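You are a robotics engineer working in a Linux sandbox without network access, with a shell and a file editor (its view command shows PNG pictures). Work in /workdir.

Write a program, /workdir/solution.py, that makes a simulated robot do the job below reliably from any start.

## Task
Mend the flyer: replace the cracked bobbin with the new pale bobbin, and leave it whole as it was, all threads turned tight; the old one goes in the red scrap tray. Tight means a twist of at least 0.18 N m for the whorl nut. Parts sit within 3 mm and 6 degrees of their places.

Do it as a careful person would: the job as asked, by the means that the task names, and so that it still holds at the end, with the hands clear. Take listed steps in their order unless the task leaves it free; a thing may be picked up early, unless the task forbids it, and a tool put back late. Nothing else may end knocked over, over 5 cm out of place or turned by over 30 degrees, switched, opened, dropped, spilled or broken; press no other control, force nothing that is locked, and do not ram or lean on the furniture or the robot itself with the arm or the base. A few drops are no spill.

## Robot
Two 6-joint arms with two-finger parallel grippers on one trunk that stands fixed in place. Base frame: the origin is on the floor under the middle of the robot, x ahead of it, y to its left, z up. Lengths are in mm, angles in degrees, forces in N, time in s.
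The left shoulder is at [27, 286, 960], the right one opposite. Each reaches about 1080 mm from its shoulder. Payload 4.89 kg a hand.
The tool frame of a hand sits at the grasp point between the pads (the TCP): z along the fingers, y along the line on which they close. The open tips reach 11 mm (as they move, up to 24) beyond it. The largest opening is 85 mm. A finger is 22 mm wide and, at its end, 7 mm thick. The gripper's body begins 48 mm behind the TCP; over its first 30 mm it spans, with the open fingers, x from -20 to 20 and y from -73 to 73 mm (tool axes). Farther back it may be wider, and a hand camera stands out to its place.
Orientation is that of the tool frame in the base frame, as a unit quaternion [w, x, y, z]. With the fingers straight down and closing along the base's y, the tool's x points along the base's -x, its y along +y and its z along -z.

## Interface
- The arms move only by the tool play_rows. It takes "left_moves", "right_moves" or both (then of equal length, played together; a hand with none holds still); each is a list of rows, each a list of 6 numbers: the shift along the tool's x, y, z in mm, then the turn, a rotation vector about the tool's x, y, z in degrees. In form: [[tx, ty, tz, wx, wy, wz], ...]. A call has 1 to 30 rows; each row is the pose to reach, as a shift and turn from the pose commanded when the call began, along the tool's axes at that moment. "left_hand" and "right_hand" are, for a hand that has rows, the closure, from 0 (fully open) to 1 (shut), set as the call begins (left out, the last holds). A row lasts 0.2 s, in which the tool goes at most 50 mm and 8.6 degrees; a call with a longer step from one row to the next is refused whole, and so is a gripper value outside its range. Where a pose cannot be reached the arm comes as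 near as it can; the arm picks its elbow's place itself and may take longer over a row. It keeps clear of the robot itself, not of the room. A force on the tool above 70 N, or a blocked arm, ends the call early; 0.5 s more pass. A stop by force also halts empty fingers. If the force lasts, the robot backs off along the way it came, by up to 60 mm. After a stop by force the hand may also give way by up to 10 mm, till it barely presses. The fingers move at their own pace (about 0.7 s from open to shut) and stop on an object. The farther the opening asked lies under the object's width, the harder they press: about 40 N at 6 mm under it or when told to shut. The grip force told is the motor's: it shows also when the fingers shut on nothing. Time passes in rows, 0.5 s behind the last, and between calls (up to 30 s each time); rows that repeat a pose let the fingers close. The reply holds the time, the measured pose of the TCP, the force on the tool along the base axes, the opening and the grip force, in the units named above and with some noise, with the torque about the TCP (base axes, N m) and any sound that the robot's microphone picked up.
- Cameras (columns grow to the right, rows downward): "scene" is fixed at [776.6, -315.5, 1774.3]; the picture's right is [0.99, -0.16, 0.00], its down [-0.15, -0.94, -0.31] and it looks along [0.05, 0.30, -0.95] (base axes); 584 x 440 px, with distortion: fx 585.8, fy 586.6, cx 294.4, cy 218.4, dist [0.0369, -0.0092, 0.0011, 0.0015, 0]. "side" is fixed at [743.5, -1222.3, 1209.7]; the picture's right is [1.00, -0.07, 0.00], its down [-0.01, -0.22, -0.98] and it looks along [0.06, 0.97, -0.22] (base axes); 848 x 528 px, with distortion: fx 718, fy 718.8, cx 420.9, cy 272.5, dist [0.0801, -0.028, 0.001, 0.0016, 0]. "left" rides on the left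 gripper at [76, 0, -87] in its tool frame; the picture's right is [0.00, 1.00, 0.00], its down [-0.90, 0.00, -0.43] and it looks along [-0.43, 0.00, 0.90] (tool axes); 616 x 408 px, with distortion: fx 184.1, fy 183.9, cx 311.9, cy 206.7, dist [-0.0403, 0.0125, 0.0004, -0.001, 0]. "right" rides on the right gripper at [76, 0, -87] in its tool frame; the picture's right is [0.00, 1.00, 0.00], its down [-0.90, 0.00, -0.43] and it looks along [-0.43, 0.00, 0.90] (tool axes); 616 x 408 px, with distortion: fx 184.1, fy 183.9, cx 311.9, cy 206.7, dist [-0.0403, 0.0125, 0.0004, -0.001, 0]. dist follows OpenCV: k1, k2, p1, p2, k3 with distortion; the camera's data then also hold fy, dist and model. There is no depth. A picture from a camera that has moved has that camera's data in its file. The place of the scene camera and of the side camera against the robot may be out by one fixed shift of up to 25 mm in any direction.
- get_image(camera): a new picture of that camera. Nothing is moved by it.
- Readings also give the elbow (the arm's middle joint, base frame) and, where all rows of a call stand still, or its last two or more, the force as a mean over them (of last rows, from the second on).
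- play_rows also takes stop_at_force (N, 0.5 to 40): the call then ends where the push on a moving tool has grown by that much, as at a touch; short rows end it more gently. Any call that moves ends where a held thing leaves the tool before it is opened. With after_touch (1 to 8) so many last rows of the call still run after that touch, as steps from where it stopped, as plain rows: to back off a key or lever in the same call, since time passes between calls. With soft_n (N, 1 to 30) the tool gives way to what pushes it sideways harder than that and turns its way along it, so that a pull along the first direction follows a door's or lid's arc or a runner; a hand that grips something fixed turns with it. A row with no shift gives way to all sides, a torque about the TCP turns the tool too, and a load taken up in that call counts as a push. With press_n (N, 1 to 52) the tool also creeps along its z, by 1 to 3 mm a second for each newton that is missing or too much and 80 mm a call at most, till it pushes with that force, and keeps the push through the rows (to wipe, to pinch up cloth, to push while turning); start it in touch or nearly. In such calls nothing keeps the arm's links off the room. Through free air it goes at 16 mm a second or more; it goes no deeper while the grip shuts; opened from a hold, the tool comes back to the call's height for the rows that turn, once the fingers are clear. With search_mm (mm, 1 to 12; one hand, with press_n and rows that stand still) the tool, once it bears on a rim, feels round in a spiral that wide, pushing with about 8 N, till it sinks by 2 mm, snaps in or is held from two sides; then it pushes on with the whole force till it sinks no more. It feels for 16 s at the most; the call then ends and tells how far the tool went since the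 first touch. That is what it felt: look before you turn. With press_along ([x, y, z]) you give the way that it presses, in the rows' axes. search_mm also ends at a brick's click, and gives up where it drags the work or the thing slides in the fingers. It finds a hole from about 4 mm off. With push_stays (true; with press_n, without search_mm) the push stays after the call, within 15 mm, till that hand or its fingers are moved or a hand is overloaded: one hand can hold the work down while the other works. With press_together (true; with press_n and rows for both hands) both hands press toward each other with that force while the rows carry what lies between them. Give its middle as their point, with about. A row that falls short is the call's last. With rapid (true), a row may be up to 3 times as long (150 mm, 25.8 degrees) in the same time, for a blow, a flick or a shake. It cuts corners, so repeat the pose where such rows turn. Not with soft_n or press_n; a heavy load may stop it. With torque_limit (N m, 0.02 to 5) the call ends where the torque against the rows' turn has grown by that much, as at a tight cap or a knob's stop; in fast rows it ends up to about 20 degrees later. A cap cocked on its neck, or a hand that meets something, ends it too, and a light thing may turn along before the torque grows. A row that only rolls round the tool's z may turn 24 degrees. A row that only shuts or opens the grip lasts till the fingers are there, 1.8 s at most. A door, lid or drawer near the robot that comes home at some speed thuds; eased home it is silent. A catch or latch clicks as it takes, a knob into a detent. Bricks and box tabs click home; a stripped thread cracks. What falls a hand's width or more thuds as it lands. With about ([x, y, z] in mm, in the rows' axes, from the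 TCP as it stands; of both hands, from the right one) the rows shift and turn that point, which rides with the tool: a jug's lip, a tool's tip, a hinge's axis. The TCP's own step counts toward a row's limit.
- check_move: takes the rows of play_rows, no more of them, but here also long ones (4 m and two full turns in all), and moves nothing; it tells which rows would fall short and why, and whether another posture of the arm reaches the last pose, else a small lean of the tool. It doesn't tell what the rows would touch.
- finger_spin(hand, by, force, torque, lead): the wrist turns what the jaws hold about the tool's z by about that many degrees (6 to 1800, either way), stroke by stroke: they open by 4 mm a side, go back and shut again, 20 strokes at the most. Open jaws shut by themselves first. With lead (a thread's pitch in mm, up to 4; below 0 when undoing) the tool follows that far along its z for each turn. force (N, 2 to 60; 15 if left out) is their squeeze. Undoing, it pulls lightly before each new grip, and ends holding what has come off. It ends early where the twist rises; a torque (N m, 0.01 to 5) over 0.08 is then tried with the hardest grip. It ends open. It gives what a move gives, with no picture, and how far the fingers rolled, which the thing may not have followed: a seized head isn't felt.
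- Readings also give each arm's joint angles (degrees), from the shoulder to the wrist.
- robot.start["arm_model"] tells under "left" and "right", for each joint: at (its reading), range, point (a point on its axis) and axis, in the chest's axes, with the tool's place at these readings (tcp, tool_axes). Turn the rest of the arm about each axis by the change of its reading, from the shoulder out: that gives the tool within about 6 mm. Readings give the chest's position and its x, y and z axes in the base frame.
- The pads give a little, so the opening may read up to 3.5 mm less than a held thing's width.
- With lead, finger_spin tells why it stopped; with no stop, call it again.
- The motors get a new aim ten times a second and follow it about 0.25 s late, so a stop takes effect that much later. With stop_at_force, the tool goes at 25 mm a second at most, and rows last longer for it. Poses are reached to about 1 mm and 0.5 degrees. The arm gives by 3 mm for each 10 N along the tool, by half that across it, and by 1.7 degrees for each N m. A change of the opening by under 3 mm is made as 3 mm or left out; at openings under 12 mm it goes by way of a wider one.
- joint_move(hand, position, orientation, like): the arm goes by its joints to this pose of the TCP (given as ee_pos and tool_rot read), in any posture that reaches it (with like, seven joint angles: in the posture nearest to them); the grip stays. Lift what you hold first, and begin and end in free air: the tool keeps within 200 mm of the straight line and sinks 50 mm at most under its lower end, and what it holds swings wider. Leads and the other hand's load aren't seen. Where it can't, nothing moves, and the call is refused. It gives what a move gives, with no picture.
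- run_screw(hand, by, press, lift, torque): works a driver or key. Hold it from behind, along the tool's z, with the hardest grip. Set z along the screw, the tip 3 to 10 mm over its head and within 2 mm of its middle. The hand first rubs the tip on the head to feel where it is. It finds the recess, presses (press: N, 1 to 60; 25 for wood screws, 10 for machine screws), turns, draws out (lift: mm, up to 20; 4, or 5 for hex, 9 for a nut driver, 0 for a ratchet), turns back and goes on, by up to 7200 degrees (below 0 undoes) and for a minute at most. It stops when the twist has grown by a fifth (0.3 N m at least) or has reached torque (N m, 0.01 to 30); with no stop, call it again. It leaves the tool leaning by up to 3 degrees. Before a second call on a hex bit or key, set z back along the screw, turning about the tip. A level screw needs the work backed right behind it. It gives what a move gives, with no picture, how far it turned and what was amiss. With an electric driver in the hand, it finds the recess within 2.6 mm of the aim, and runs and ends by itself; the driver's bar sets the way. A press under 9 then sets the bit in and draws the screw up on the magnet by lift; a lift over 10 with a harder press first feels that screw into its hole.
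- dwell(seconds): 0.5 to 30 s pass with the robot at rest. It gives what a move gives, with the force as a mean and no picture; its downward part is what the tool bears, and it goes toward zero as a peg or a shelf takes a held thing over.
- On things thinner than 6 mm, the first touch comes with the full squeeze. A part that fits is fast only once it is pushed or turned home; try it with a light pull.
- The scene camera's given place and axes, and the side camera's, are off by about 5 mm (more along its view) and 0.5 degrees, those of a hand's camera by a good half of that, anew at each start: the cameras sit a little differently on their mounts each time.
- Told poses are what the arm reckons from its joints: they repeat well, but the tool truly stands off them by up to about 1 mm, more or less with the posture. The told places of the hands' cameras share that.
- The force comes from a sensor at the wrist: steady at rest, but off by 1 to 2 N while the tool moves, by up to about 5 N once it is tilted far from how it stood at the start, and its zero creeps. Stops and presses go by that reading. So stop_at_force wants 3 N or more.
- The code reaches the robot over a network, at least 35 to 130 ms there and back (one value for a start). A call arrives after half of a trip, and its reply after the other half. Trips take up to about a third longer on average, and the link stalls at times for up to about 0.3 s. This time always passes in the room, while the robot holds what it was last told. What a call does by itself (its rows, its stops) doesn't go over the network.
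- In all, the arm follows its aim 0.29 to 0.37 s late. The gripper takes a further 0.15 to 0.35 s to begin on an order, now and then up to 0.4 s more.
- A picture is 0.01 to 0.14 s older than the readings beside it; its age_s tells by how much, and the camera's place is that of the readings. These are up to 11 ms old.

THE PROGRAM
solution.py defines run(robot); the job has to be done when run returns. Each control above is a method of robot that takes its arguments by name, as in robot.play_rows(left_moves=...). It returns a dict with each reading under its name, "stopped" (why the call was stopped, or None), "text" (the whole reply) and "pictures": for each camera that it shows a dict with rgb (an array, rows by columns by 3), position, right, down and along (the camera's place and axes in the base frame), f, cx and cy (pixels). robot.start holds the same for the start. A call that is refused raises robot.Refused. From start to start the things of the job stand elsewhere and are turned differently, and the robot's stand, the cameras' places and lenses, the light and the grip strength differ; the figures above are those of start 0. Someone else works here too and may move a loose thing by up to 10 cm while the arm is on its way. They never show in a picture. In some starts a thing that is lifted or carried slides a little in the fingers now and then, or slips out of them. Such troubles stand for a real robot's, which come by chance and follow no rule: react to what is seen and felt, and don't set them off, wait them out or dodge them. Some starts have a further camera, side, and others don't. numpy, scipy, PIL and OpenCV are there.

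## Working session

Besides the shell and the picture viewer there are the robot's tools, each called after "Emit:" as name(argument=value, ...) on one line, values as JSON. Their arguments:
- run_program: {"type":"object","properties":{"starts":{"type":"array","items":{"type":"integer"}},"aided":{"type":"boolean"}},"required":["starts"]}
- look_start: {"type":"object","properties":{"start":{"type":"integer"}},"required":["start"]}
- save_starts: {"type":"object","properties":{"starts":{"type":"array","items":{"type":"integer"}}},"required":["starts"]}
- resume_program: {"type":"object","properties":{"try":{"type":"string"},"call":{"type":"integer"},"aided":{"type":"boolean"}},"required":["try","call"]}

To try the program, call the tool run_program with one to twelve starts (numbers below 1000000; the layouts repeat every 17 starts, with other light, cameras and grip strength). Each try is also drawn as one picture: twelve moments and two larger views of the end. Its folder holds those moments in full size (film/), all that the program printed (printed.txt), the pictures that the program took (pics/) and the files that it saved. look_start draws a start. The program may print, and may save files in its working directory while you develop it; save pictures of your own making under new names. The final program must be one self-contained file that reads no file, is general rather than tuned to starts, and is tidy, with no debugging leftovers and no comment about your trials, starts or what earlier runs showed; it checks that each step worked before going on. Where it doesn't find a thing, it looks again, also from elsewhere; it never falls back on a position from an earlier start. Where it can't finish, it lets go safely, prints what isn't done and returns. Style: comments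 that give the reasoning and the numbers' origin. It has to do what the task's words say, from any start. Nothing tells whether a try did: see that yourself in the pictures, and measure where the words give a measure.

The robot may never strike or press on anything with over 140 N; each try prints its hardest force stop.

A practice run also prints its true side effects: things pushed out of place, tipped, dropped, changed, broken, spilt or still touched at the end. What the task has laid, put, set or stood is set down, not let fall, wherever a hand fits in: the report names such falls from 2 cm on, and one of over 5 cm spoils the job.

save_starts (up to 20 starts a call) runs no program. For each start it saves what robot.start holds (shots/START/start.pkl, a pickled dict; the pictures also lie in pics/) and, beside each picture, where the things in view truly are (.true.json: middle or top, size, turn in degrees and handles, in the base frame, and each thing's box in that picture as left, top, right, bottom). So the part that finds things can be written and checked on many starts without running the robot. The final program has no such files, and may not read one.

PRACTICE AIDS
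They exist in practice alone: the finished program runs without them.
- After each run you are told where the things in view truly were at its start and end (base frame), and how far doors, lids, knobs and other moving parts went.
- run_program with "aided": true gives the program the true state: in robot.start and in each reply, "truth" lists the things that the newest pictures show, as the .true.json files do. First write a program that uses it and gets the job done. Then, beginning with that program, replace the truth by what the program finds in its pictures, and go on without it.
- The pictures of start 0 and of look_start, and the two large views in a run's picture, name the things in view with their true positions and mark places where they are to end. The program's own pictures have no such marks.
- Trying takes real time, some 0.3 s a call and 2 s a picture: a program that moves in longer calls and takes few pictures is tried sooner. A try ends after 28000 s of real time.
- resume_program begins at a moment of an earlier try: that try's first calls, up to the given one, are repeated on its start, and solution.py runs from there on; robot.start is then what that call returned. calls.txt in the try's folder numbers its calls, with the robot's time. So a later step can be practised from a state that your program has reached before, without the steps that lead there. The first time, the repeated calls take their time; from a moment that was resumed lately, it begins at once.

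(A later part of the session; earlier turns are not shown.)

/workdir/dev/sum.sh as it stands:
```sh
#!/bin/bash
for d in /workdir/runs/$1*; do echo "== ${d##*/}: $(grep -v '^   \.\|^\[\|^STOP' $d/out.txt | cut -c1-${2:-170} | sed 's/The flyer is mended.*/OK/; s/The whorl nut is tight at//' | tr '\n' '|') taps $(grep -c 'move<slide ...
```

Emit:
run_program(starts=[18,19,20,21,23,24,25,26,27,28,29,30], aided=true)

```text
start 18: the program ran to its end; ended at 520 s after 283 calls; force stops 0; side effects: none; picture: runs/010_start18/film.png
truly, at the start (base frame, mm): spinning flyer middle [724.0, -13.0, 836.0], turned -41.0 degrees; pale bobbin middle [599.0, 256.0, 788.0], turned -136.0 degrees; nylon spacer middle [728.0, -8.0, 888.0], turned -41.0 degrees; grooved whorl middle [728.0, -8.0, 902.0], turned -41.0 degrees; whorl nut middle [728.0, -8.0, 918.0], turned -41.0 degrees; cracked bobbin middle [728.0, -8.0, 844.0], turned -41.0 degrees; red scrap tray top [905.0, -112.0, 752.0], turned -134.0 degrees; flyer leaflet middle [978.0, 237.0, 873.0], turned -50.0 degrees
truly, at the end (base frame, mm): spinning flyer middle [723.0, -15.0, 836.0], turned -39.0 degrees; pale bobbin middle [727.0, -10.0, 844.0], turned 149.0 degrees; nylon spacer middle [727.0, -10.0, 888.0], turned -39.0 degrees; grooved whorl middle [727.0, -10.0, 902.0], turned -40.0 degrees; whorl nut middle [727.0, -10.0, 918.0], turned -75.0 degrees; cracked bobbin middle [902.0, -113.0, 792.0], turned 6.0 degrees; red scrap tray top [905.0, -112.0, 752.0], turned -134.0 degrees

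start 19: the program ran to its end; ended at 822 s after 420 calls; force stops 0; side effects: none; picture: runs/010_start19/film.png
truly, at the start (base frame, mm): spinning flyer middle [571.0, 34.0, 836.0], turned -92.0 degrees; pale bobbin middle [633.0, 186.0, 788.0], turned 16.0 degrees; nylon spacer middle [578.0, 34.0, 888.0], turned -92.0 degrees; grooved whorl middle [578.0, 34.0, 902.0], turned -92.0 degrees; whorl nut middle [578.0, 34.0, 918.0], turned -92.0 degrees; cracked bobbin middle [578.0, 34.0, 844.0], turned -92.0 degrees; red scrap tray top [871.0, -79.0, 752.0], turned -131.0 degrees
truly, at the end (base frame, mm): spinning flyer middle [583.0, 32.0, 836.0], turned 80.0 degrees; pale bobbin middle [577.0, 33.0, 844.0], turned -54.0 degrees; nylon spacer middle [577.0, 33.0, 888.0], turned 79.0 degrees; grooved whorl middle [577.0, 34.0, 902.0], turned 78.0 degrees; whorl nut middle [577.0, 34.0, 918.0], turned -1.0 degrees; cracked bobbin middle [873.0, -78.0, 792.0], turned 144.0 degrees; red scrap tray top [871.0, -79.0, 752.0], turned -131.0 degrees

start 20: the program ran to its end; ended at 471 s after 283 calls; force stops 0; side effects: none; picture: runs/010_start20/film.png
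truly, at the start (base frame, mm): spinning flyer middle [774.0, -63.0, 836.0], turned -55.0 degrees; pale bobbin middle [820.0, 126.0, 788.0], turned -27.0 degrees; nylon spacer middle [779.0, -59.0, 888.0], turned -55.0 degrees; grooved whorl middle [779.0, -59.0, 902.0], turned -55.0 degrees; whorl nut middle [779.0, -59.0, 918.0], turned -55.0 degrees; cracked bobbin middle [779.0, -59.0, 844.0], turned -55.0 degrees; red scrap tray top [1008.0, -133.0, 752.0], turned -133.0 degrees
truly, at the end (base frame, mm): spinning flyer middle [773.0, -63.0, 836.0], turned -55.0 degrees; pale bobbin middle [779.0, -59.0, 844.0], turned -103.0 degrees; nylon spacer middle [779.0, -59.0, 888.0], turned -58.0 degrees; grooved whorl middle [778.0, -59.0, 902.0], turned -57.0 degrees; whorl nut middle [779.0, -59.0, 918.0], turned -103.0 degrees; cracked bobbin middle [1005.0, -134.0, 792.0], turned 6.0 degrees; red scrap tray top [1008.0, -133.0, 752.0], turned -133.0 degrees

start 21: the program ran to its end; ended at 657 s after 379 calls; force stops 0; side effects: none; picture: runs/010_start21/film.png
truly, at the start (base frame, mm): spinning flyer middle [459.0, -477.0, 836.0], turned -130.0 degrees; pale bobbin middle [494.0, -318.0, 788.0], turned 117.0 degrees; nylon spacer middle [464.0, -481.0, 888.0], turned -130.0 degrees; grooved whorl middle [464.0, -481.0, 902.0], turned -130.0 degrees; whorl nut middle [464.0, -481.0, 918.0], turned -130.0 degrees; cracked bobbin middle [464.0, -481.0, 844.0], turned -130.0 degrees; red scrap tray top [486.0, -684.0, 752.0], turned 180.0 degrees; blue work board middle [438.0, -443.0, 744.0], turned -90.0 degrees
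truly, at the end (base frame, mm): spinning flyer middle [460.0, -474.0, 836.0], turned -129.0 degrees; pale bobbin middle [465.0, -477.0, 844.0], turned 159.0 degrees; nylon spacer middle [465.0, -478.0, 888.0], turned -133.0 degrees; grooved whorl middle [465.0, -478.0, 902.0], turned -131.0 degrees; whorl nut middle [465.0, -478.0, 918.0], turned -175.0 degrees; cracked bobbin middle [484.0, -681.0, 792.0], turned 157.0 degrees; red scrap tray top [486.0, -683.0, 752.0], turned 180.0 degrees; blue work board middle [438.0, -443.0, 744.0], turned -90.0 degrees

start 23: the program ran to its end; ended at 500 s after 270 calls; force stops 0; side effects: none; picture: runs/010_start23/film.png
truly, at the start (base frame, mm): spinning flyer middle [819.0, -112.0, 836.0], turned -36.0 degrees; pale bobbin middle [770.0, 150.0, 788.0], turned 86.0 degrees; nylon spacer middle [822.0, -107.0, 888.0], turned -36.0 degrees; grooved whorl middle [822.0, -107.0, 902.0], turned -36.0 degrees; whorl nut middle [822.0, -107.0, 918.0], turned -36.0 degrees; cracked bobbin middle [822.0, -107.0, 844.0], turned -36.0 degrees; red scrap tray top [988.0, -218.0, 752.0], turned -134.0 degrees
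truly, at the end (base frame, mm): spinning flyer middle [818.0, -112.0, 836.0], turned -36.0 degrees; pale bobbin middle [822.0, -107.0, 844.0], turned 27.0 degrees; nylon spacer middle [822.0, -107.0, 888.0], turned -37.0 degrees; grooved whorl middle [822.0, -107.0, 902.0], turned -36.0 degrees; whorl nut middle [822.0, -107.0, 918.0], turned -101.0 degrees; cracked bobbin middle [984.0, -218.0, 792.0], turned 1.0 degrees; red scrap tray top [988.0, -218.0, 752.0], turned -134.0 degrees

start 24: the program ran to its end; ended at 471 s after 270 calls; force stops 0; side effects: none; picture: runs/010_start24/film.png
truly, at the start (base frame, mm): spinning flyer middle [662.0, -153.0, 836.0], turned -88.0 degrees; pale bobbin middle [639.0, 41.0, 788.0], turned -72.0 degrees; nylon spacer middle [669.0, -153.0, 888.0], turned -88.0 degrees; grooved whorl middle [669.0, -153.0, 902.0], turned -87.0 degrees; whorl nut middle [669.0, -153.0, 918.0], turned -87.0 degrees; cracked bobbin middle [669.0, -153.0, 844.0], turned -88.0 degrees; red scrap tray top [855.0, -238.0, 752.0], turned -137.0 degrees
truly, at the end (base frame, mm): spinning flyer middle [660.0, -153.0, 836.0], turned -87.0 degrees; pale bobbin middle [667.0, -152.0, 844.0], turned -33.0 degrees; nylon spacer middle [667.0, -153.0, 888.0], turned -89.0 degrees; grooved whorl middle [667.0, -153.0, 902.0], turned -93.0 degrees; whorl nut middle [667.0, -153.0, 918.0], turned -134.0 degrees; cracked bobbin middle [855.0, -241.0, 792.0], turned -162.0 degrees; red scrap tray top [855.0, -238.0, 752.0], turned -137.0 degrees

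start 25: the program ran to its end; ended at 236 s after 91 calls; force stops 0; side effects: none; picture: runs/010_start25/film.png
truly, at the start (base frame, mm): spinning flyer middle [571.0, -10.0, 836.0], turned 6.0 degrees; pale bobbin middle [579.0, 256.0, 788.0], turned 140.0 degrees; nylon spacer middle [570.0, -4.0, 888.0], turned 6.0 degrees; grooved whorl middle [570.0, -4.0, 902.0], turned 6.0 degrees; whorl nut middle [570.0, -4.0, 918.0], turned 6.0 degrees; cracked bobbin middle [570.0, -4.0, 844.0], turned 6.0 degrees; red scrap tray top [848.0, -155.0, 752.0], turned -135.0 degrees; blue work board middle [644.0, -19.0, 744.0], turned -45.0 degrees
truly, at the end (base frame, mm): spinning flyer middle [571.0, -11.0, 836.0], turned 6.0 degrees; pale bobbin middle [579.0, 256.0, 788.0], turned 140.0 degrees; nylon spacer middle [571.0, -4.0, 888.0], turned 6.0 degrees; grooved whorl middle [571.0, -4.0, 902.0], turned 6.0 degrees; whorl nut middle [658.0, 175.0, 755.0], turned -171.0 degrees; cracked bobbin middle [571.0, -4.0, 844.0], turned 6.0 degrees; red scrap tray top [848.0, -155.0, 752.0], turned -135.0 degrees

start 26: the program ran to its end; ended at 477 s after 268 calls; force stops 0; side effects: none; picture: runs/010_start26/film.png
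truly, at the start (base frame, mm): spinning flyer middle [693.0, -88.0, 836.0], turned -92.0 degrees; pale bobbin middle [682.0, 119.0, 788.0], turned -92.0 degrees; nylon spacer middle [699.0, -88.0, 888.0], turned -92.0 degrees; grooved whorl middle [699.0, -88.0, 902.0], turned -92.0 degrees; whorl nut middle [699.0, -88.0, 918.0], turned -92.0 degrees; cracked bobbin middle [699.0, -88.0, 844.0], turned -92.0 degrees; red scrap tray top [944.0, -248.0, 752.0], turned -138.0 degrees
truly, at the end (base frame, mm): spinning flyer middle [691.0, -89.0, 836.0], turned -92.0 degrees; pale bobbin middle [697.0, -88.0, 844.0], turned -47.0 degrees; nylon spacer middle [697.0, -89.0, 888.0], turned -93.0 degrees; grooved whorl middle [697.0, -89.0, 902.0], turned -93.0 degrees; whorl nut middle [698.0, -89.0, 918.0], turned -134.0 degrees; cracked bobbin middle [941.0, -249.0, 792.0], turned -167.0 degrees; red scrap tray top [943.0, -248.0, 752.0], turned -138.0 degrees

start 27: the program ran to its end; ended at 477 s after 275 calls; force stops 0; side effects: none; picture: runs/010_start27/film.png
truly, at the start (base frame, mm): spinning flyer middle [715.0, -127.0, 836.0], turned -47.0 degrees; pale bobbin middle [590.0, 114.0, 788.0], turned 174.0 degrees; nylon spacer middle [719.0, -123.0, 888.0], turned -47.0 degrees; grooved whorl middle [719.0, -123.0, 902.0], turned -47.0 degrees; whorl nut middle [719.0, -123.0, 918.0], turned -47.0 degrees; cracked bobbin middle [719.0, -123.0, 844.0], turned -47.0 degrees; red scrap tray top [896.0, -235.0, 752.0], turned -133.0 degrees
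truly, at the end (base frame, mm): spinning flyer middle [714.0, -129.0, 836.0], turned -48.0 degrees; pale bobbin middle [719.0, -125.0, 844.0], turned 113.0 degrees; nylon spacer middle [719.0, -124.0, 888.0], turned -49.0 degrees; grooved whorl middle [719.0, -124.0, 902.0], turned -49.0 degrees; whorl nut middle [719.0, -124.0, 918.0], turned -75.0 degrees; cracked bobbin middle [897.0, -237.0, 792.0], turned -17.0 degrees; red scrap tray top [896.0, -235.0, 752.0], turned -133.0 degrees

start 28: the program ran to its end; ended at 512 s after 286 calls; force stops 0; side effects: none; picture: runs/010_start28/film.png
truly, at the start (base frame, mm): spinning flyer middle [685.0, -18.0, 836.0], turned -97.0 degrees; pale bobbin middle [706.0, 227.0, 788.0], turned -97.0 degrees; nylon spacer middle [692.0, -19.0, 888.0], turned -97.0 degrees; grooved whorl middle [692.0, -19.0, 902.0], turned -97.0 degrees; whorl nut middle [692.0, -19.0, 918.0], turned -97.0 degrees; cracked bobbin middle [692.0, -19.0, 844.0], turned -97.0 degrees; red scrap tray top [935.0, -167.0, 752.0], turned -135.0 degrees
truly, at the end (base frame, mm): spinning flyer middle [686.0, -18.0, 836.0], turned -97.0 degrees; pale bobbin middle [692.0, -19.0, 844.0], turned -68.0 degrees; nylon spacer middle [692.0, -18.0, 888.0], turned -129.0 degrees; grooved whorl middle [692.0, -19.0, 902.0], turned -93.0 degrees; whorl nut middle [692.0, -19.0, 918.0], turned -147.0 degrees; cracked bobbin middle [931.0, -168.0, 792.0], turned -142.0 degrees; red scrap tray top [935.0, -167.0, 752.0], turned -135.0 degrees

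start 29: the program ran to its end; ended at 463 s after 268 calls; force stops 0; side effects: none; picture: runs/010_start29/film.png
truly, at the start (base frame, mm): spinning flyer middle [608.0, -58.0, 836.0], turned -71.0 degrees; pale bobbin middle [707.0, 117.0, 788.0], turned -81.0 degrees; grooved whorl middle [614.0, -55.0, 902.0], turned -71.0 degrees; whorl nut middle [614.0, -55.0, 918.0], turned -71.0 degrees; cracked bobbin middle [614.0, -55.0, 844.0], turned -71.0 degrees; red scrap tray top [907.0, -182.0, 752.0], turned -134.0 degrees
truly, at the end (base frame, mm): spinning flyer middle [606.0, -57.0, 836.0], turned -70.0 degrees; pale bobbin middle [611.0, -55.0, 844.0], turned -19.0 degrees; grooved whorl middle [612.0, -55.0, 902.0], turned -69.0 degrees; whorl nut middle [612.0, -55.0, 918.0], turned -120.0 degrees; cracked bobbin middle [904.0, -182.0, 792.0], turned -145.0 degrees; red scrap tray top [907.0, -182.0, 752.0], turned -134.0 degrees

start 30: the program ran to its end; ended at 581 s after 306 calls; force stops 0; side effects: none; picture: runs/010_start30/film.png
truly, at the start (base frame, mm): spinning flyer middle [754.0, 172.0, 836.0], turned -103.0 degrees; pale bobbin middle [692.0, 334.0, 788.0], turned -140.0 degrees; nylon spacer middle [760.0, 170.0, 888.0], turned -103.0 degrees; grooved whorl middle [760.0, 170.0, 902.0], turned -103.0 degrees; whorl nut middle [760.0, 170.0, 918.0], turned -103.0 degrees; cracked bobbin middle [760.0, 170.0, 844.0], turned -103.0 degrees; red scrap tray top [948.0, -37.0, 752.0], turned -137.0 degrees
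truly, at the end (base frame, mm): spinning flyer middle [754.0, 172.0, 836.0], turned -104.0 degrees; pale bobbin middle [760.0, 170.0, 844.0], turned -84.0 degrees; nylon spacer middle [761.0, 170.0, 888.0], turned -104.0 degrees; grooved whorl middle [760.0, 171.0, 902.0], turned -104.0 degrees; whorl nut middle [760.0, 170.0, 918.0], turned -124.0 degrees; cracked bobbin middle [948.0, -42.0, 792.0], turned -57.0 degrees; red scrap tray top [948.0, -38.0, 752.0], turned -137.0 degrees
```

```bash
cd /workdir && dev/sum.sh 010 && wc -l src/*.py
```

```text
== 010_start18: Setback: the pale bobbin is not where it was.| 0.30 N m.|OK|cpu 51 calls 283 pics 45 clock 520.1| taps 5
== 010_start19: Setback: the whorl nut is not in the fingers.|Setback: the left arm was stopped: stopped in row 1 (left hand): the held thing left the tool; the commanded pose is now the measured one.|Setback: the grooved whorl is not in the fingers.|Setback: the pale bobbin is not where it was.|Setback: the hand has no room with the whorl nut.|NOTE 247 move<travel<set_down heard: thud|Setback: the whorl nut is not in the fingers.|Setback: the hand has no room with the whorl nut.|Setback: the whorl nut is not in the fingers.| 0.30 N m.|OK|cpu 167 calls 420 pics 80 clock 821.5| taps 4
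== 010_start20:  0.36 N m.|OK|cpu 17 calls 283 pics 40 clock 471.1| taps 7
== 010_start21: Setback: the hand has no room with the whorl nut.|Setback: the hand has no room with the whorl nut.| 0.30 N m.|OK|cpu 58 calls 379 pics 54 clock 656.6| taps 14
== 010_start23:  0.32 N m.|OK|cpu 17 calls 270 pics 40 clock 499.6| taps 4
== 010_start24:  0.31 N m.|OK|cpu 16 calls 270 pics 40 clock 470.5| taps 5
== 010_start25: NOTE 68 move<travel<set_down heard: thud|Setback: the whorl nut is not in the fingers.|Stopped: the whorl nut lies where no hand can take it. Not done: take off the whorl nut, take off the grooved whorl, take off the nylon spacer, scrap the cracked bobbin, |cpu 69 calls 91 pics 16 clock 235.6| taps 0
== 010_start26:  0.31 N m.|OK|cpu 17 calls 268 pics 40 clock 477.0| taps 5
== 010_start27:  0.32 N m.|OK|cpu 16 calls 275 pics 40 clock 477.0| taps 5
== 010_start28: Setback: the nylon spacer is not in the fingers.| 0.32 N m.|OK|cpu 26 calls 286 pics 45 clock 512.1| taps 6
== 010_start29:  0.33 N m.|OK|cpu 16 calls 268 pics 40 clock 462.6| taps 4
== 010_start30: Setback: the pale bobbin is not in the fingers.|Setback: the whorl nut is not in the fingers.| 0.30 N m.|OK|cpu 78 calls 306 pics 52 clock 580.6| taps 4
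   453 src/a_vision.py
   189 src/b_hand.py
   189 src/c_bench.py
   499 src/d_job.py
  1330 src/whole.py
  2660 total
```

```bash
cd /workdir && cat src/d_job.py
```

```text
# ------------------------------------------------------------------------------------- the job

class Job:
    """The steps of the job. The main hand does all work at the spindle."""

    def __init__(self, robot):
        self.robot = robot
        self.hands = [Hand(robot, side) for side in ("right", "left")]      # the main hand first
        self.out = list(self.hands)                                         # those that aren't parked
        self.bench = None

    @property
    def main(self):
        return self.hands[0]

    # Getting about

    def travel(self, hand, position, rotation=None, gap=None, alone=True):
        """Go up, across and down to a pose, once the other hand is out of the way."""
        if alone:
            self.park(but=hand)
        if hand not in self.out:
            self.out.append(hand)
        height = self.bench.travel_height(hand.load) if self.bench else hand.position[2]
        rotation = hand.rolled(position, 0) if rotation is None else rotation
        if hand.position[2] < height - 3:
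            hand.move(at_height(hand.position, height))
        hand.move(at_height(position, max(height, position[2])), rotation, gap=gap)
        if position[2] < height:
            hand.move(position, rotation)

    def park(self, but=None):
        for hand in [hand for hand in self.out if hand is not but]:
            self.travel(hand, PARKED * (1, hand.sign, 1), alone=False)
            self.out.remove(hand)

    def look_from(self, hand, position):
        self.travel(hand, hand.within_reach(position), gap=Hand.OPEN)
        return hand.look()

    def look_around(self, hand, position):
        """Four views from around a place: the camera stands 76 mm off the wrist's axis."""
        position = hand.within_reach(position)
        self.travel(hand, position, hand.rolled(position, -135), Hand.OPEN)
        views = [hand.look()]
        for _ in range(3):
            hand.twist(90)
            views.append(hand.look())
        return views

    # Finding things

    def wide_views(self):
        """Views of the whole workplace: the scene camera's, then the hands' from several places."""
        self.park()
        yield View(self.robot.get_image(camera="scene")["pictures"]["scene"])
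        for (x, y), hand in product(((450, 150), (650, 350), (400, 500), (650, 0)), self.hands):
            yield self.look_from(hand, np.array([x, y * hand.sign, PARKED[2]]))

    def survey(self):
        """Find the things, feel the height of the board and calibrate the main hand's camera."""
        bench = self.bench = next(filter(None, map(Bench.seen_in, self.wide_views())), None)
        if not bench:
            raise Stuck("the board with the flyer and the tray is nowhere to be seen")
        self.hands.sort(key=lambda hand: -hand.slack(bench.on_spindle(SPINDLE_TIP + 25)))
        hand = self.main
        spot = bench.free_spot(None, [hand]) + finger_reach(0) * UP
        self.travel(hand, spot + 30 * UP, gap=0)
        if not hand.feel(spot - 50 * UP):
            raise Stuck("the board is not where it seems to be")
        bench.set_level(hand.position[2] - finger_reach(0))
        self.calibrate(hand)
        if NEW_BOBBIN not in bench.loose:
            self.locate(NEW_BOBBIN)

    def calibrate(self, hand):
        """Find how the camera truly sits on the hand, from the flyer as it is seen from all sides.

        The main hand does so first, and finds the flyer's exact place with it.
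        """
        bench, first = self.bench, hand is self.main
        views = [self.look_from(hand, bench.on_spindle(300))]
        if first:
            if not bench.track(bench.flyer, WOOD, views):
                self.find_again(bench.flyer, WOOD, "flyer")
        views += self.look_around(hand, bench.on_spindle(SPINDLE_TIP + 30))
        flyer, mount = bench.flyer, hand.mount

        def model(change, view):
            block = Box(flyer.top + change[6:9], flyer.yaw + change[9], BLOCK_SIZE)
            nut = Pose(bench.on_spindle(NUT.seat) + (*change[6:8], 0), UP)
            return [np.vstack(pair) for pair in zip(
                block.outline(), NUT.circles(nut, view.eye, [(NUT.half, NUT.radius), (NUT.half, NUT.bore)]))]

        def shown(change, view, points):
            return np.where(points[:, 2] > bench.level + NUT.seat, first, bench.in_sight(points, view.eye))

        spread = np.array([3, 3, 3, 0.3, 0.3, 0.3] + ([5, 5, 1, 3] if first else [0.01] * 4))
        change = fit_edges(views, model, shown, spread, (7, 5, 4, 2.5, 1.5, 1.5), lambda c: mount + c[:6])
        hand.mount, hand.calibrated = mount + change[:6], True
        if first:
            flyer.top, flyer.yaw = flyer.top + (*change[6:8], 0), flyer.yaw + change[9]
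            for view in views:
                view.mount = hand.mount
            if np.median([match_part(view, NUT, bench.seat(NUT)) for view in views]) < LIKELY:
                raise Stuck("the flyer's nut is not where it should be")
            bench.track(bench.board, BLUE, views)

    def find_again(self, box, colour, name):
        """Look for a box from above its last place, and then from farther off."""
        above = at_height(box.top, self.bench.travel_height())
        if not (self.bench.track(box, colour, [self.look_from(self.main, above)])
                or self.bench.track(box, colour, self.look_around(self.main, above + 100 * UP))):
            raise Stuck(f"the {name} is nowhere to be seen")

    def search_near(self, part, near):
        bench = self.bench
        above = at_height(near, bench.travel_height())
        hand = min(self.hands, key=lambda hand: max(60, apart(hand.within_reach(above), above)))
        if not hand.calibrated:
            self.calibrate(hand)
        views = self.look_around(hand, above)
        for box, colour in ((bench.flyer, WOOD), (bench.tray, RED)):
            if apart(box.top, hand.position) < 200:
                bench.track(box, colour, views)
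        return bench.find(part, views, near)

    def locate(self, part):
        """Find a part that has fallen or been moved: first under the hand, then all over."""
        bench, last = self.bench, self.out[-1].position
        bench.forget(part)
        places = [bench.board.top + (along, across, 0) @ bench.board.axes
                  for along, across in product((-280, 0, 280), (-110, 110))]
        for near in [last] + sorted(places, key=lambda place: apart(place, last)):
            pose = self.search_near(part, near)
            if pose and apart(pose.centre, near) > 120:
                pose = self.search_near(part, pose.centre)
            if pose:
                bench.remember(part, pose)
                return
        raise Stuck(f"the {part.name} is nowhere to be seen")

    def watch_flyer(self, hand):
        if not self.bench.track(self.bench.flyer, WOOD, [hand.look()]):
            raise Setback("the flyer is not under the hand")

    def watch_part(self, hand, part, pose):
        """The pose of a part that lies just before the fingers, from a new picture."""
        view = hand.look()
        ways_up = [pose.axis] if part.reversible else [pose.axis, -pose.axis]
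        found = [entry for axis in ways_up for entry in search_part(
            view, part, pose.centre, 30, [axis], lambda _, a=axis: pose.centre[2] - part.depth_below(a))]
        match, seen = max(found, key=lambda entry: entry[0], default=(0, None))
        if match < LIKELY:
            raise Setback(f"the {part.name} is not where it was")
        return seen

    # Taking and putting

    def approach(self, hand, part, pose, held):
        choice = self.bench.approach(hand, part, pose, held)
        if not choice:
            raise Setback(f"the hand has no room with the {part.name}")
        return choice

    def pick(self, hand, part, held):
        """Take a part. False if it turns out to lie the other way up, which needs another plan."""
        bench = self.bench
        if not hand.calibrated:
            self.calibrate(hand)
        pose = bench.poses[part]
        position, rotation = self.approach(hand, part, pose, held)
        hover = position - STANDOFF * rotation[:, 2]
        if part in bench.stack:
            self.travel(hand, at_height(hover, bench.travel_height()), rotation, part.opening)
            self.watch_flyer(hand)
        else:
            self.travel(hand, hover, rotation, part.opening)
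            bench.loose[part] = self.watch_part(hand, part, pose)
            if bench.loose[part].axis @ pose.axis < 0:
                return False
        pose = bench.poses[part]
        position, rotation = tool_pose(pose, held, rotation[:, 1])
        hand.move(position - STANDOFF * rotation[:, 2], rotation)
        if hand.feel(position, rotation, step=4, force=5):
            raise Setback(f"the fingers met something on their way to the {part.name}")
        if part is NUT and part in bench.stack:
            self.unscrew()
        else:
            hand.grip(0)
            hand.hold(part, pose)
            if part in bench.loose:     # the fingers have pushed it to their middle
                hand.hold(part, fit_resting([hand.look(past_load=False)], part, pose))
                hand.move(position - STANDOFF * rotation[:, 2], step=15)
        bench.forget(part)
        return True

    def lift_off(self, hand):
        """Draw the load off the spindle, if it is on it, without lifting the flyer (10 N)."""
        bench, pose = self.bench, hand.load_pose
        rise = bench.level + SPINDLE_TIP + 5 + hand.load.half - pose.centre[2]
        if rise < 0 or apart(pose.centre, bench.flyer.top) > 10:
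            return
        target = hand.position + rise * UP
        for _ in range(6):
            if not hand.feel(target, step=5, force=7):
                return
            target = target + 0.5 * unit(at_height(hand.reading("contact_force"), 0))
        raise Stuck(f"the {hand.load.name} jams on the spindle")

    def let_go(self, hand, gap):
        hand.grip(gap)
        hand.move(hand.position - STANDOFF * hand.rotation[:, 2], step=15)

    def set_down(self, hand, goal):
        """Carry the load over a goal just above the floor, lower it till it touches and let go."""
        part = hand.load
        self.lift_off(hand)
        position, rotation = self.approach(hand, part, goal, hand.held)
        self.travel(hand, position + 25 * UP, rotation)
        if hand.feel(position - 4 * UP, rotation, step=4):
            raise Setback(f"something is in the way of the {part.name}")
        if not hand.feel(position - 40 * UP, force=3):
            raise Setback(f"nothing bears the {part.name}")
        pose = self.bench.resting(part, hand.load_pose.centre, goal.axis)
        self.let_go(hand, part.opening)
        self.bench.loose[part] = self.watch_part(hand, part, pose)

    def hand_over(self, giver):
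        """Pass the load to the other hand, which takes it from its top, with the fingers crosswise."""
        bench, part = self.bench, giver.load
        taker, held = next(hand for hand in self.hands if hand is not giver), next(holds(part))
        if not taker.calibrated:
            self.calibrate(taker)
        best = (0, None, None, None)
        for heading, spin, side in product(range(30, 151, 10), range(0, 360, 45), (-1, 1)):
            pose = Pose(MEETING, bearing(heading * taker.sign))
            closing = Rotation.from_rotvec(spin * pose.axis, degrees=True).apply(UP)
            giving = tool_pose(pose, giver.held, closing)
            taking = tool_pose(pose, held, side * np.cross(pose.axis, closing))
            ease = min(bench.ease(giver, part, pose, *giving), bench.ease(taker, part, pose, *taking))
            best = max(best, (ease, pose, giving, taking), key=lambda entry: entry[0])
        ease, pose, giving, taking = best
        if not ease:
            raise Setback("the hands cannot meet")
        position, rotation = taking
        self.travel(giver, *giving)
        self.travel(taker, position + 120 * pose.axis, rotation, part.opening, alone=False)
        giver.settle(*giving)
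        taker.move(position + 25 * pose.axis, rotation)
        if taker.feel(position, rotation):
            taker.move(position + 120 * pose.axis, rotation)
            raise Setback("the hands touched each other")
        taker.grip(0)
        taker.hold(part, pose)
        giver.grip(part.opening)
        giver.move(giver.position - 120 * giver.rotation[:, 2], step=25)
        return taker

    def put_aside(self, hand):
        """Set the load down on a free spot: upright if the hand can, else as near to that as may be."""
        bench, part = self.bench, hand.load
        spot = bench.free_spot(part, self.hands)
        for axis in part.resting_axes() + [-UP]:
            goal = bench.resting(part, spot, axis, LANDING)
            if bench.approach(hand, part, goal, hand.held):
                self.set_down(hand, goal)
                return
        raise Stuck(f"there is no place for the {part.name}")

    def rearrange(self, part):
        """Bring a part that lies badly or far off a step nearer to standing in both hands' reach."""
        bench = self.bench
        spot, pose = bench.free_spot(part, self.hands), bench.poses[part]
        ends = [pose, Pose(pose.centre, -pose.axis)] if part.reversible and pose.lean > 45 else [pose]
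        for axes, end in product(([UP], part.resting_axes()), ends):
            if part in bench.loose:
                bench.loose[part] = end
            plan = bench.plan(part, [bench.resting(part, spot, axis, LANDING) for axis in axes], self.hands)
            if plan:
                hand, held, _ = plan
                if self.pick(hand, part, held):
                    upside_down = not part.reversible and held.axis[2] > 0.45
                    self.put_aside(self.hand_over(hand) if upside_down else hand)
                return
        raise Stuck(f"the {part.name} lies where no hand can take it")

    def fetch(self, part, goal, hands, exact=False):
        """Take a part so that it can be put at the goal; gives the hand that holds it.

        Only a part taken standing, by a hand that leans little, sits in the fingers exactly.
        """
        for _ in range(5):
            standing = self.bench.poses[part].lean < 1
            plan = (standing or not exact) and self.bench.plan(part, [goal], hands, 30 if exact else 60)
            if not plan:
                self.rearrange(part)
            elif self.pick(plan[0], part, plan[1]):
                return plan[0]
        raise Stuck(f"the {part.name} cannot be taken the right way up")

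    def follow_slide(self, hand):
        """Look whether the load has slid in the fingers, and if so, where it sits now."""
        view, part, pose = hand.look(past_load=False), hand.load, hand.load_pose
        forward, _, pointing = hand.rotation.T
        shifts = np.outer(np.arange(-8, 8.1, 0.5), forward)
        guesses = []
        for swing in range(-12, 13, 2) if part.half > part.radius else [0]:     # only a long part shows it
            axis = unit(pose.axis + np.radians(swing) * forward)
            centre = pose.centre + part.rim * (pose.axis - axis)
            match = match_part(view, part, Pose(centre, axis), shifts)
            guesses.append((match.max(), Pose(centre + shifts[match.argmax()], axis)))
        match, seen = max(guesses, key=lambda entry: entry[0])
        if match > match_part(view, part, pose)[0] + 0.08:
            hand.hold(part, fit_part([view], part, seen, [forward, pointing], [0.02 * forward], (2, 1.5)))

    def slide_on(self, hand, height):
        """Lower the load along the spindle till it bears at that height, and let go.

        The bores leave under 1 mm of play. Where the part catches on the spindle's tip or
        shoulder, it is lifted a little and tried in rings around that place.
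        """
        bench, part = self.bench, hand.load
        self.lift_off(hand)
        position, rotation = self.approach(hand, part, bench.seat(part), hand.held)
        self.travel(hand, at_height(position, bench.travel_height(part)), rotation)
        self.watch_flyer(hand)
        entry = Pose(bench.on_spindle(SPINDLE_TIP + 5 + part.half), UP)
        hand.move(*tool_pose(entry, hand.held, rotation[:, 1]))
        self.follow_slide(hand)
        self.watch_flyer(hand)
        seated, rotation = tool_pose(Pose(bench.on_spindle(height), UP), hand.held, rotation[:, 1])
        rings = [radius * bearing(angle) for radius, step in ((0, 360), (0.9, 60), (1.8, 40), (2.7, 30))
                 for angle in range(0, 360, step)]
        tried, deepest, level = 0, np.inf, hand.position[2]
        while tried < len(rings):
            aim = seated + rings[tried]
            hand.settle(at_height(aim, level), rotation)
            touched = (level > aim[2] + 8 and hand.feel(aim + 5 * UP, rotation, step=4, force=5)
                       or hand.feel(aim - 6 * UP, rotation, force=5))
            if not touched:
                raise Setback(f"the {part.name} has missed the spindle")
            if hand.position[2] < seated[2] + 3:
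                bench.stack[part] = height
                self.let_go(hand, part.opening)
                return
            if hand.position[2] < deepest - 2:
                seated, deepest, tried = aim, hand.position[2], 0
            tried, level = tried + 1, hand.position[2] + 2
            hand.move(at_height(hand.position, level))
        raise Setback(f"the {part.name} does not go onto the spindle")

    # The nut

    def grip_nut(self, roll):
        """Shut the fingers, which are above or around the nut, with the wrist at that roll.

        Gives the upward force and the torque about the spindle that the wrist reads without load.
        """
        hand, pose = self.main, self.bench.poses[NUT]
        position = pose.centre + next(holds(NUT)).centre[2] * UP
        hand.twist(roll - hand.roll(hand.position, hand.rotation))
        if hand.feel(position, hand.rolled(position, roll), step=4, force=5):
            raise Setback("the fingers met something on their way to the whorl nut")
        idle = hand.reading("contact_force")[2], hand.reading("moment")[2]
        hand.grip(0)
        hand.hold(NUT, pose)
        return idle

    def thread_holds(self, idle_force):
        """Pull on the nut by 2 mm (some 3 N) at a time: the flyer weighs only 10 N."""
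        hand, height = self.main, self.main.position[2]
        while hand.position[2] < height + 2.5:
            hand.play([(0, 0, -2, 0, 0, 0)] * 2)
            if hand.reading("contact_force")[2] < idle_force - 2.2:
                return True
        return False

    def unscrew(self):
        """Turn the nut off, stroke by stroke, and end holding it."""
        hand, stack = self.main, self.bench.stack
        for _ in range(12):
            idle_force, _ = self.grip_nut(STROKE / 2)
            hand.twist(-STROKE, lead=PITCH)
            if not self.thread_holds(idle_force):
                return
            hand.grip(NUT.opening)
            stack[NUT] = min(stack[NUT] + PITCH * STROKE / 360, NUT.seat + THREAD_LENGTH)
        raise Stuck("the whorl nut does not come off")

    def screw_on(self):
        """Run the nut, which rests on the thread, down to the whorl and make it tight."""
        hand, stack, taken = self.main, self.bench.stack, False
        for _ in range(12):
            idle_force, _ = self.grip_nut(-STROKE / 2)
            # A light push lets the thread take. The last turns are slow, as a stop comes 0.3 s late.
            feed = {"lead": PITCH} if taken else {"press_n": 3}
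            bears = hand.twist(STROKE, 12 if stack[NUT] > NUT.seat + 1.5 else 6, torque_limit=0.12, **feed)
            taken = taken or self.thread_holds(idle_force)
            hand.grip(NUT.opening)
            if taken:
                stack[NUT] = max(stack[NUT] - PITCH * STROKE / 360, NUT.seat)
            if bears and self.tighten():
                return
        raise Setback("the whorl nut does not get tight")

    def tighten(self):
        """Turn on a little at a time; True once the nut holds the full torque."""
        hand = self.main
        _, idle_torque = self.grip_nut(0)
        torque = 0.0
        for _ in range(40):
            hand.twist(1.5)
            torque = hand.reading("moment")[2] - idle_torque
            if torque >= TIGHT:
                print(f"The whorl nut is tight at {torque:.2f} N m.")
                break
        hand.grip(NUT.opening)
        return torque >= TIGHT

    # The steps

    def take_off(self, part):
        goal = self.bench.resting(part, self.bench.free_spot(part, [self.main]), UP, LANDING)
        self.set_down(self.fetch(part, goal, [self.main]), goal)

    def scrap(self, part):
        bench = self.bench
        self.find_again(bench.tray, RED, "scrap tray")
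        goal = bench.resting(part, bench.tray.top, UP, LANDING)
        hand = self.fetch(part, goal, self.hands)
        self.set_down(hand, goal)
        bench.track(bench.tray, RED, [hand.look()])
        if bench.tray.inset(bench.loose[part].centre) < part.radius:
            raise Setback(f"the {part.name} is not in the tray")

    def put_on(self, part):
        bench = self.bench
        hand = self.fetch(part, bench.seat(part), [self.main], exact=True)
        self.slide_on(hand, part.seat + (THREAD_LENGTH if part is NUT else 0))
        if part is NUT:
            self.screw_on()
            # A nut on a crossed thread gets tight as well, but stands too high.
            views = self.look_around(hand, bench.on_spindle(SPINDLE_TIP + 30))
            seen = fit_part(views, NUT, bench.seat(NUT), 5 * np.eye(3), [], (6, 3, 1.5, 1.5))
            if abs(seen.centre[2] - bench.seat(NUT).centre[2]) > 2.5:
                raise Setback("the whorl nut is not down on the whorl")

    def free_hands(self):
        """Set down what a hand still holds, and draw empty fingers back."""
        for hand in sorted(self.out, key=lambda hand: bool(hand.load)):
            if hand.load:
                self.put_aside(hand)
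            elif hand.position[2] < self.bench.travel_height() - STANDOFF or len(self.out) > 1:
                self.let_go(hand, hand.gap + (8 if hand.reading("grip_force") > 5 else 0))

    def persist(self, step, part):
        """Do a step; after a setback, find the part anew and try again."""
        for attempt in range(ATTEMPTS):
            try:
                if attempt:
                    self.free_hands()
                    self.locate(part)
                step(part)
                return
            except Setback as setback:
                print(f"Setback: {setback}.")
        raise Stuck(f"{ATTEMPTS} tries with the {part.name} have failed")

    def give_up(self):
        """Let go safely: whatever is held is lowered till it bears, and the hands are parked."""
        for hand in list(self.out):
            if hand.load:
                with suppress(Setback):
                    hand.feel(at_height(hand.position, self.bench.level), step=4)
                self.let_go(hand, hand.gap + 16)
        self.park()


def run(robot):
    job = Job(robot)
    steps = ([(job.take_off, part, "take off the") for part in (NUT, WHORL, SPACER)]
             + [(job.scrap, OLD_BOBBIN, "scrap the")]
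             + [(job.put_on, part, "put on the") for part in (NEW_BOBBIN, SPACER, WHORL)]
             + [(job.put_on, NUT, "put on and tighten the")])
    try:
        job.survey()
        while steps:
            job.persist(*steps[0][:2])
            steps.pop(0)
        job.park()
        print("The flyer is mended, and the cracked bobbin is in the scrap tray.")
    except (Stuck, Setback, robot.Refused) as trouble:
        left = ", ".join(f"{words} {part.name}" for _, part, words in steps) or "park the hands"
        print(f"Stopped: {trouble}. Not done: {left}.")
        with suppress(Stuck, Setback, robot.Refused):
            job.give_up()
```

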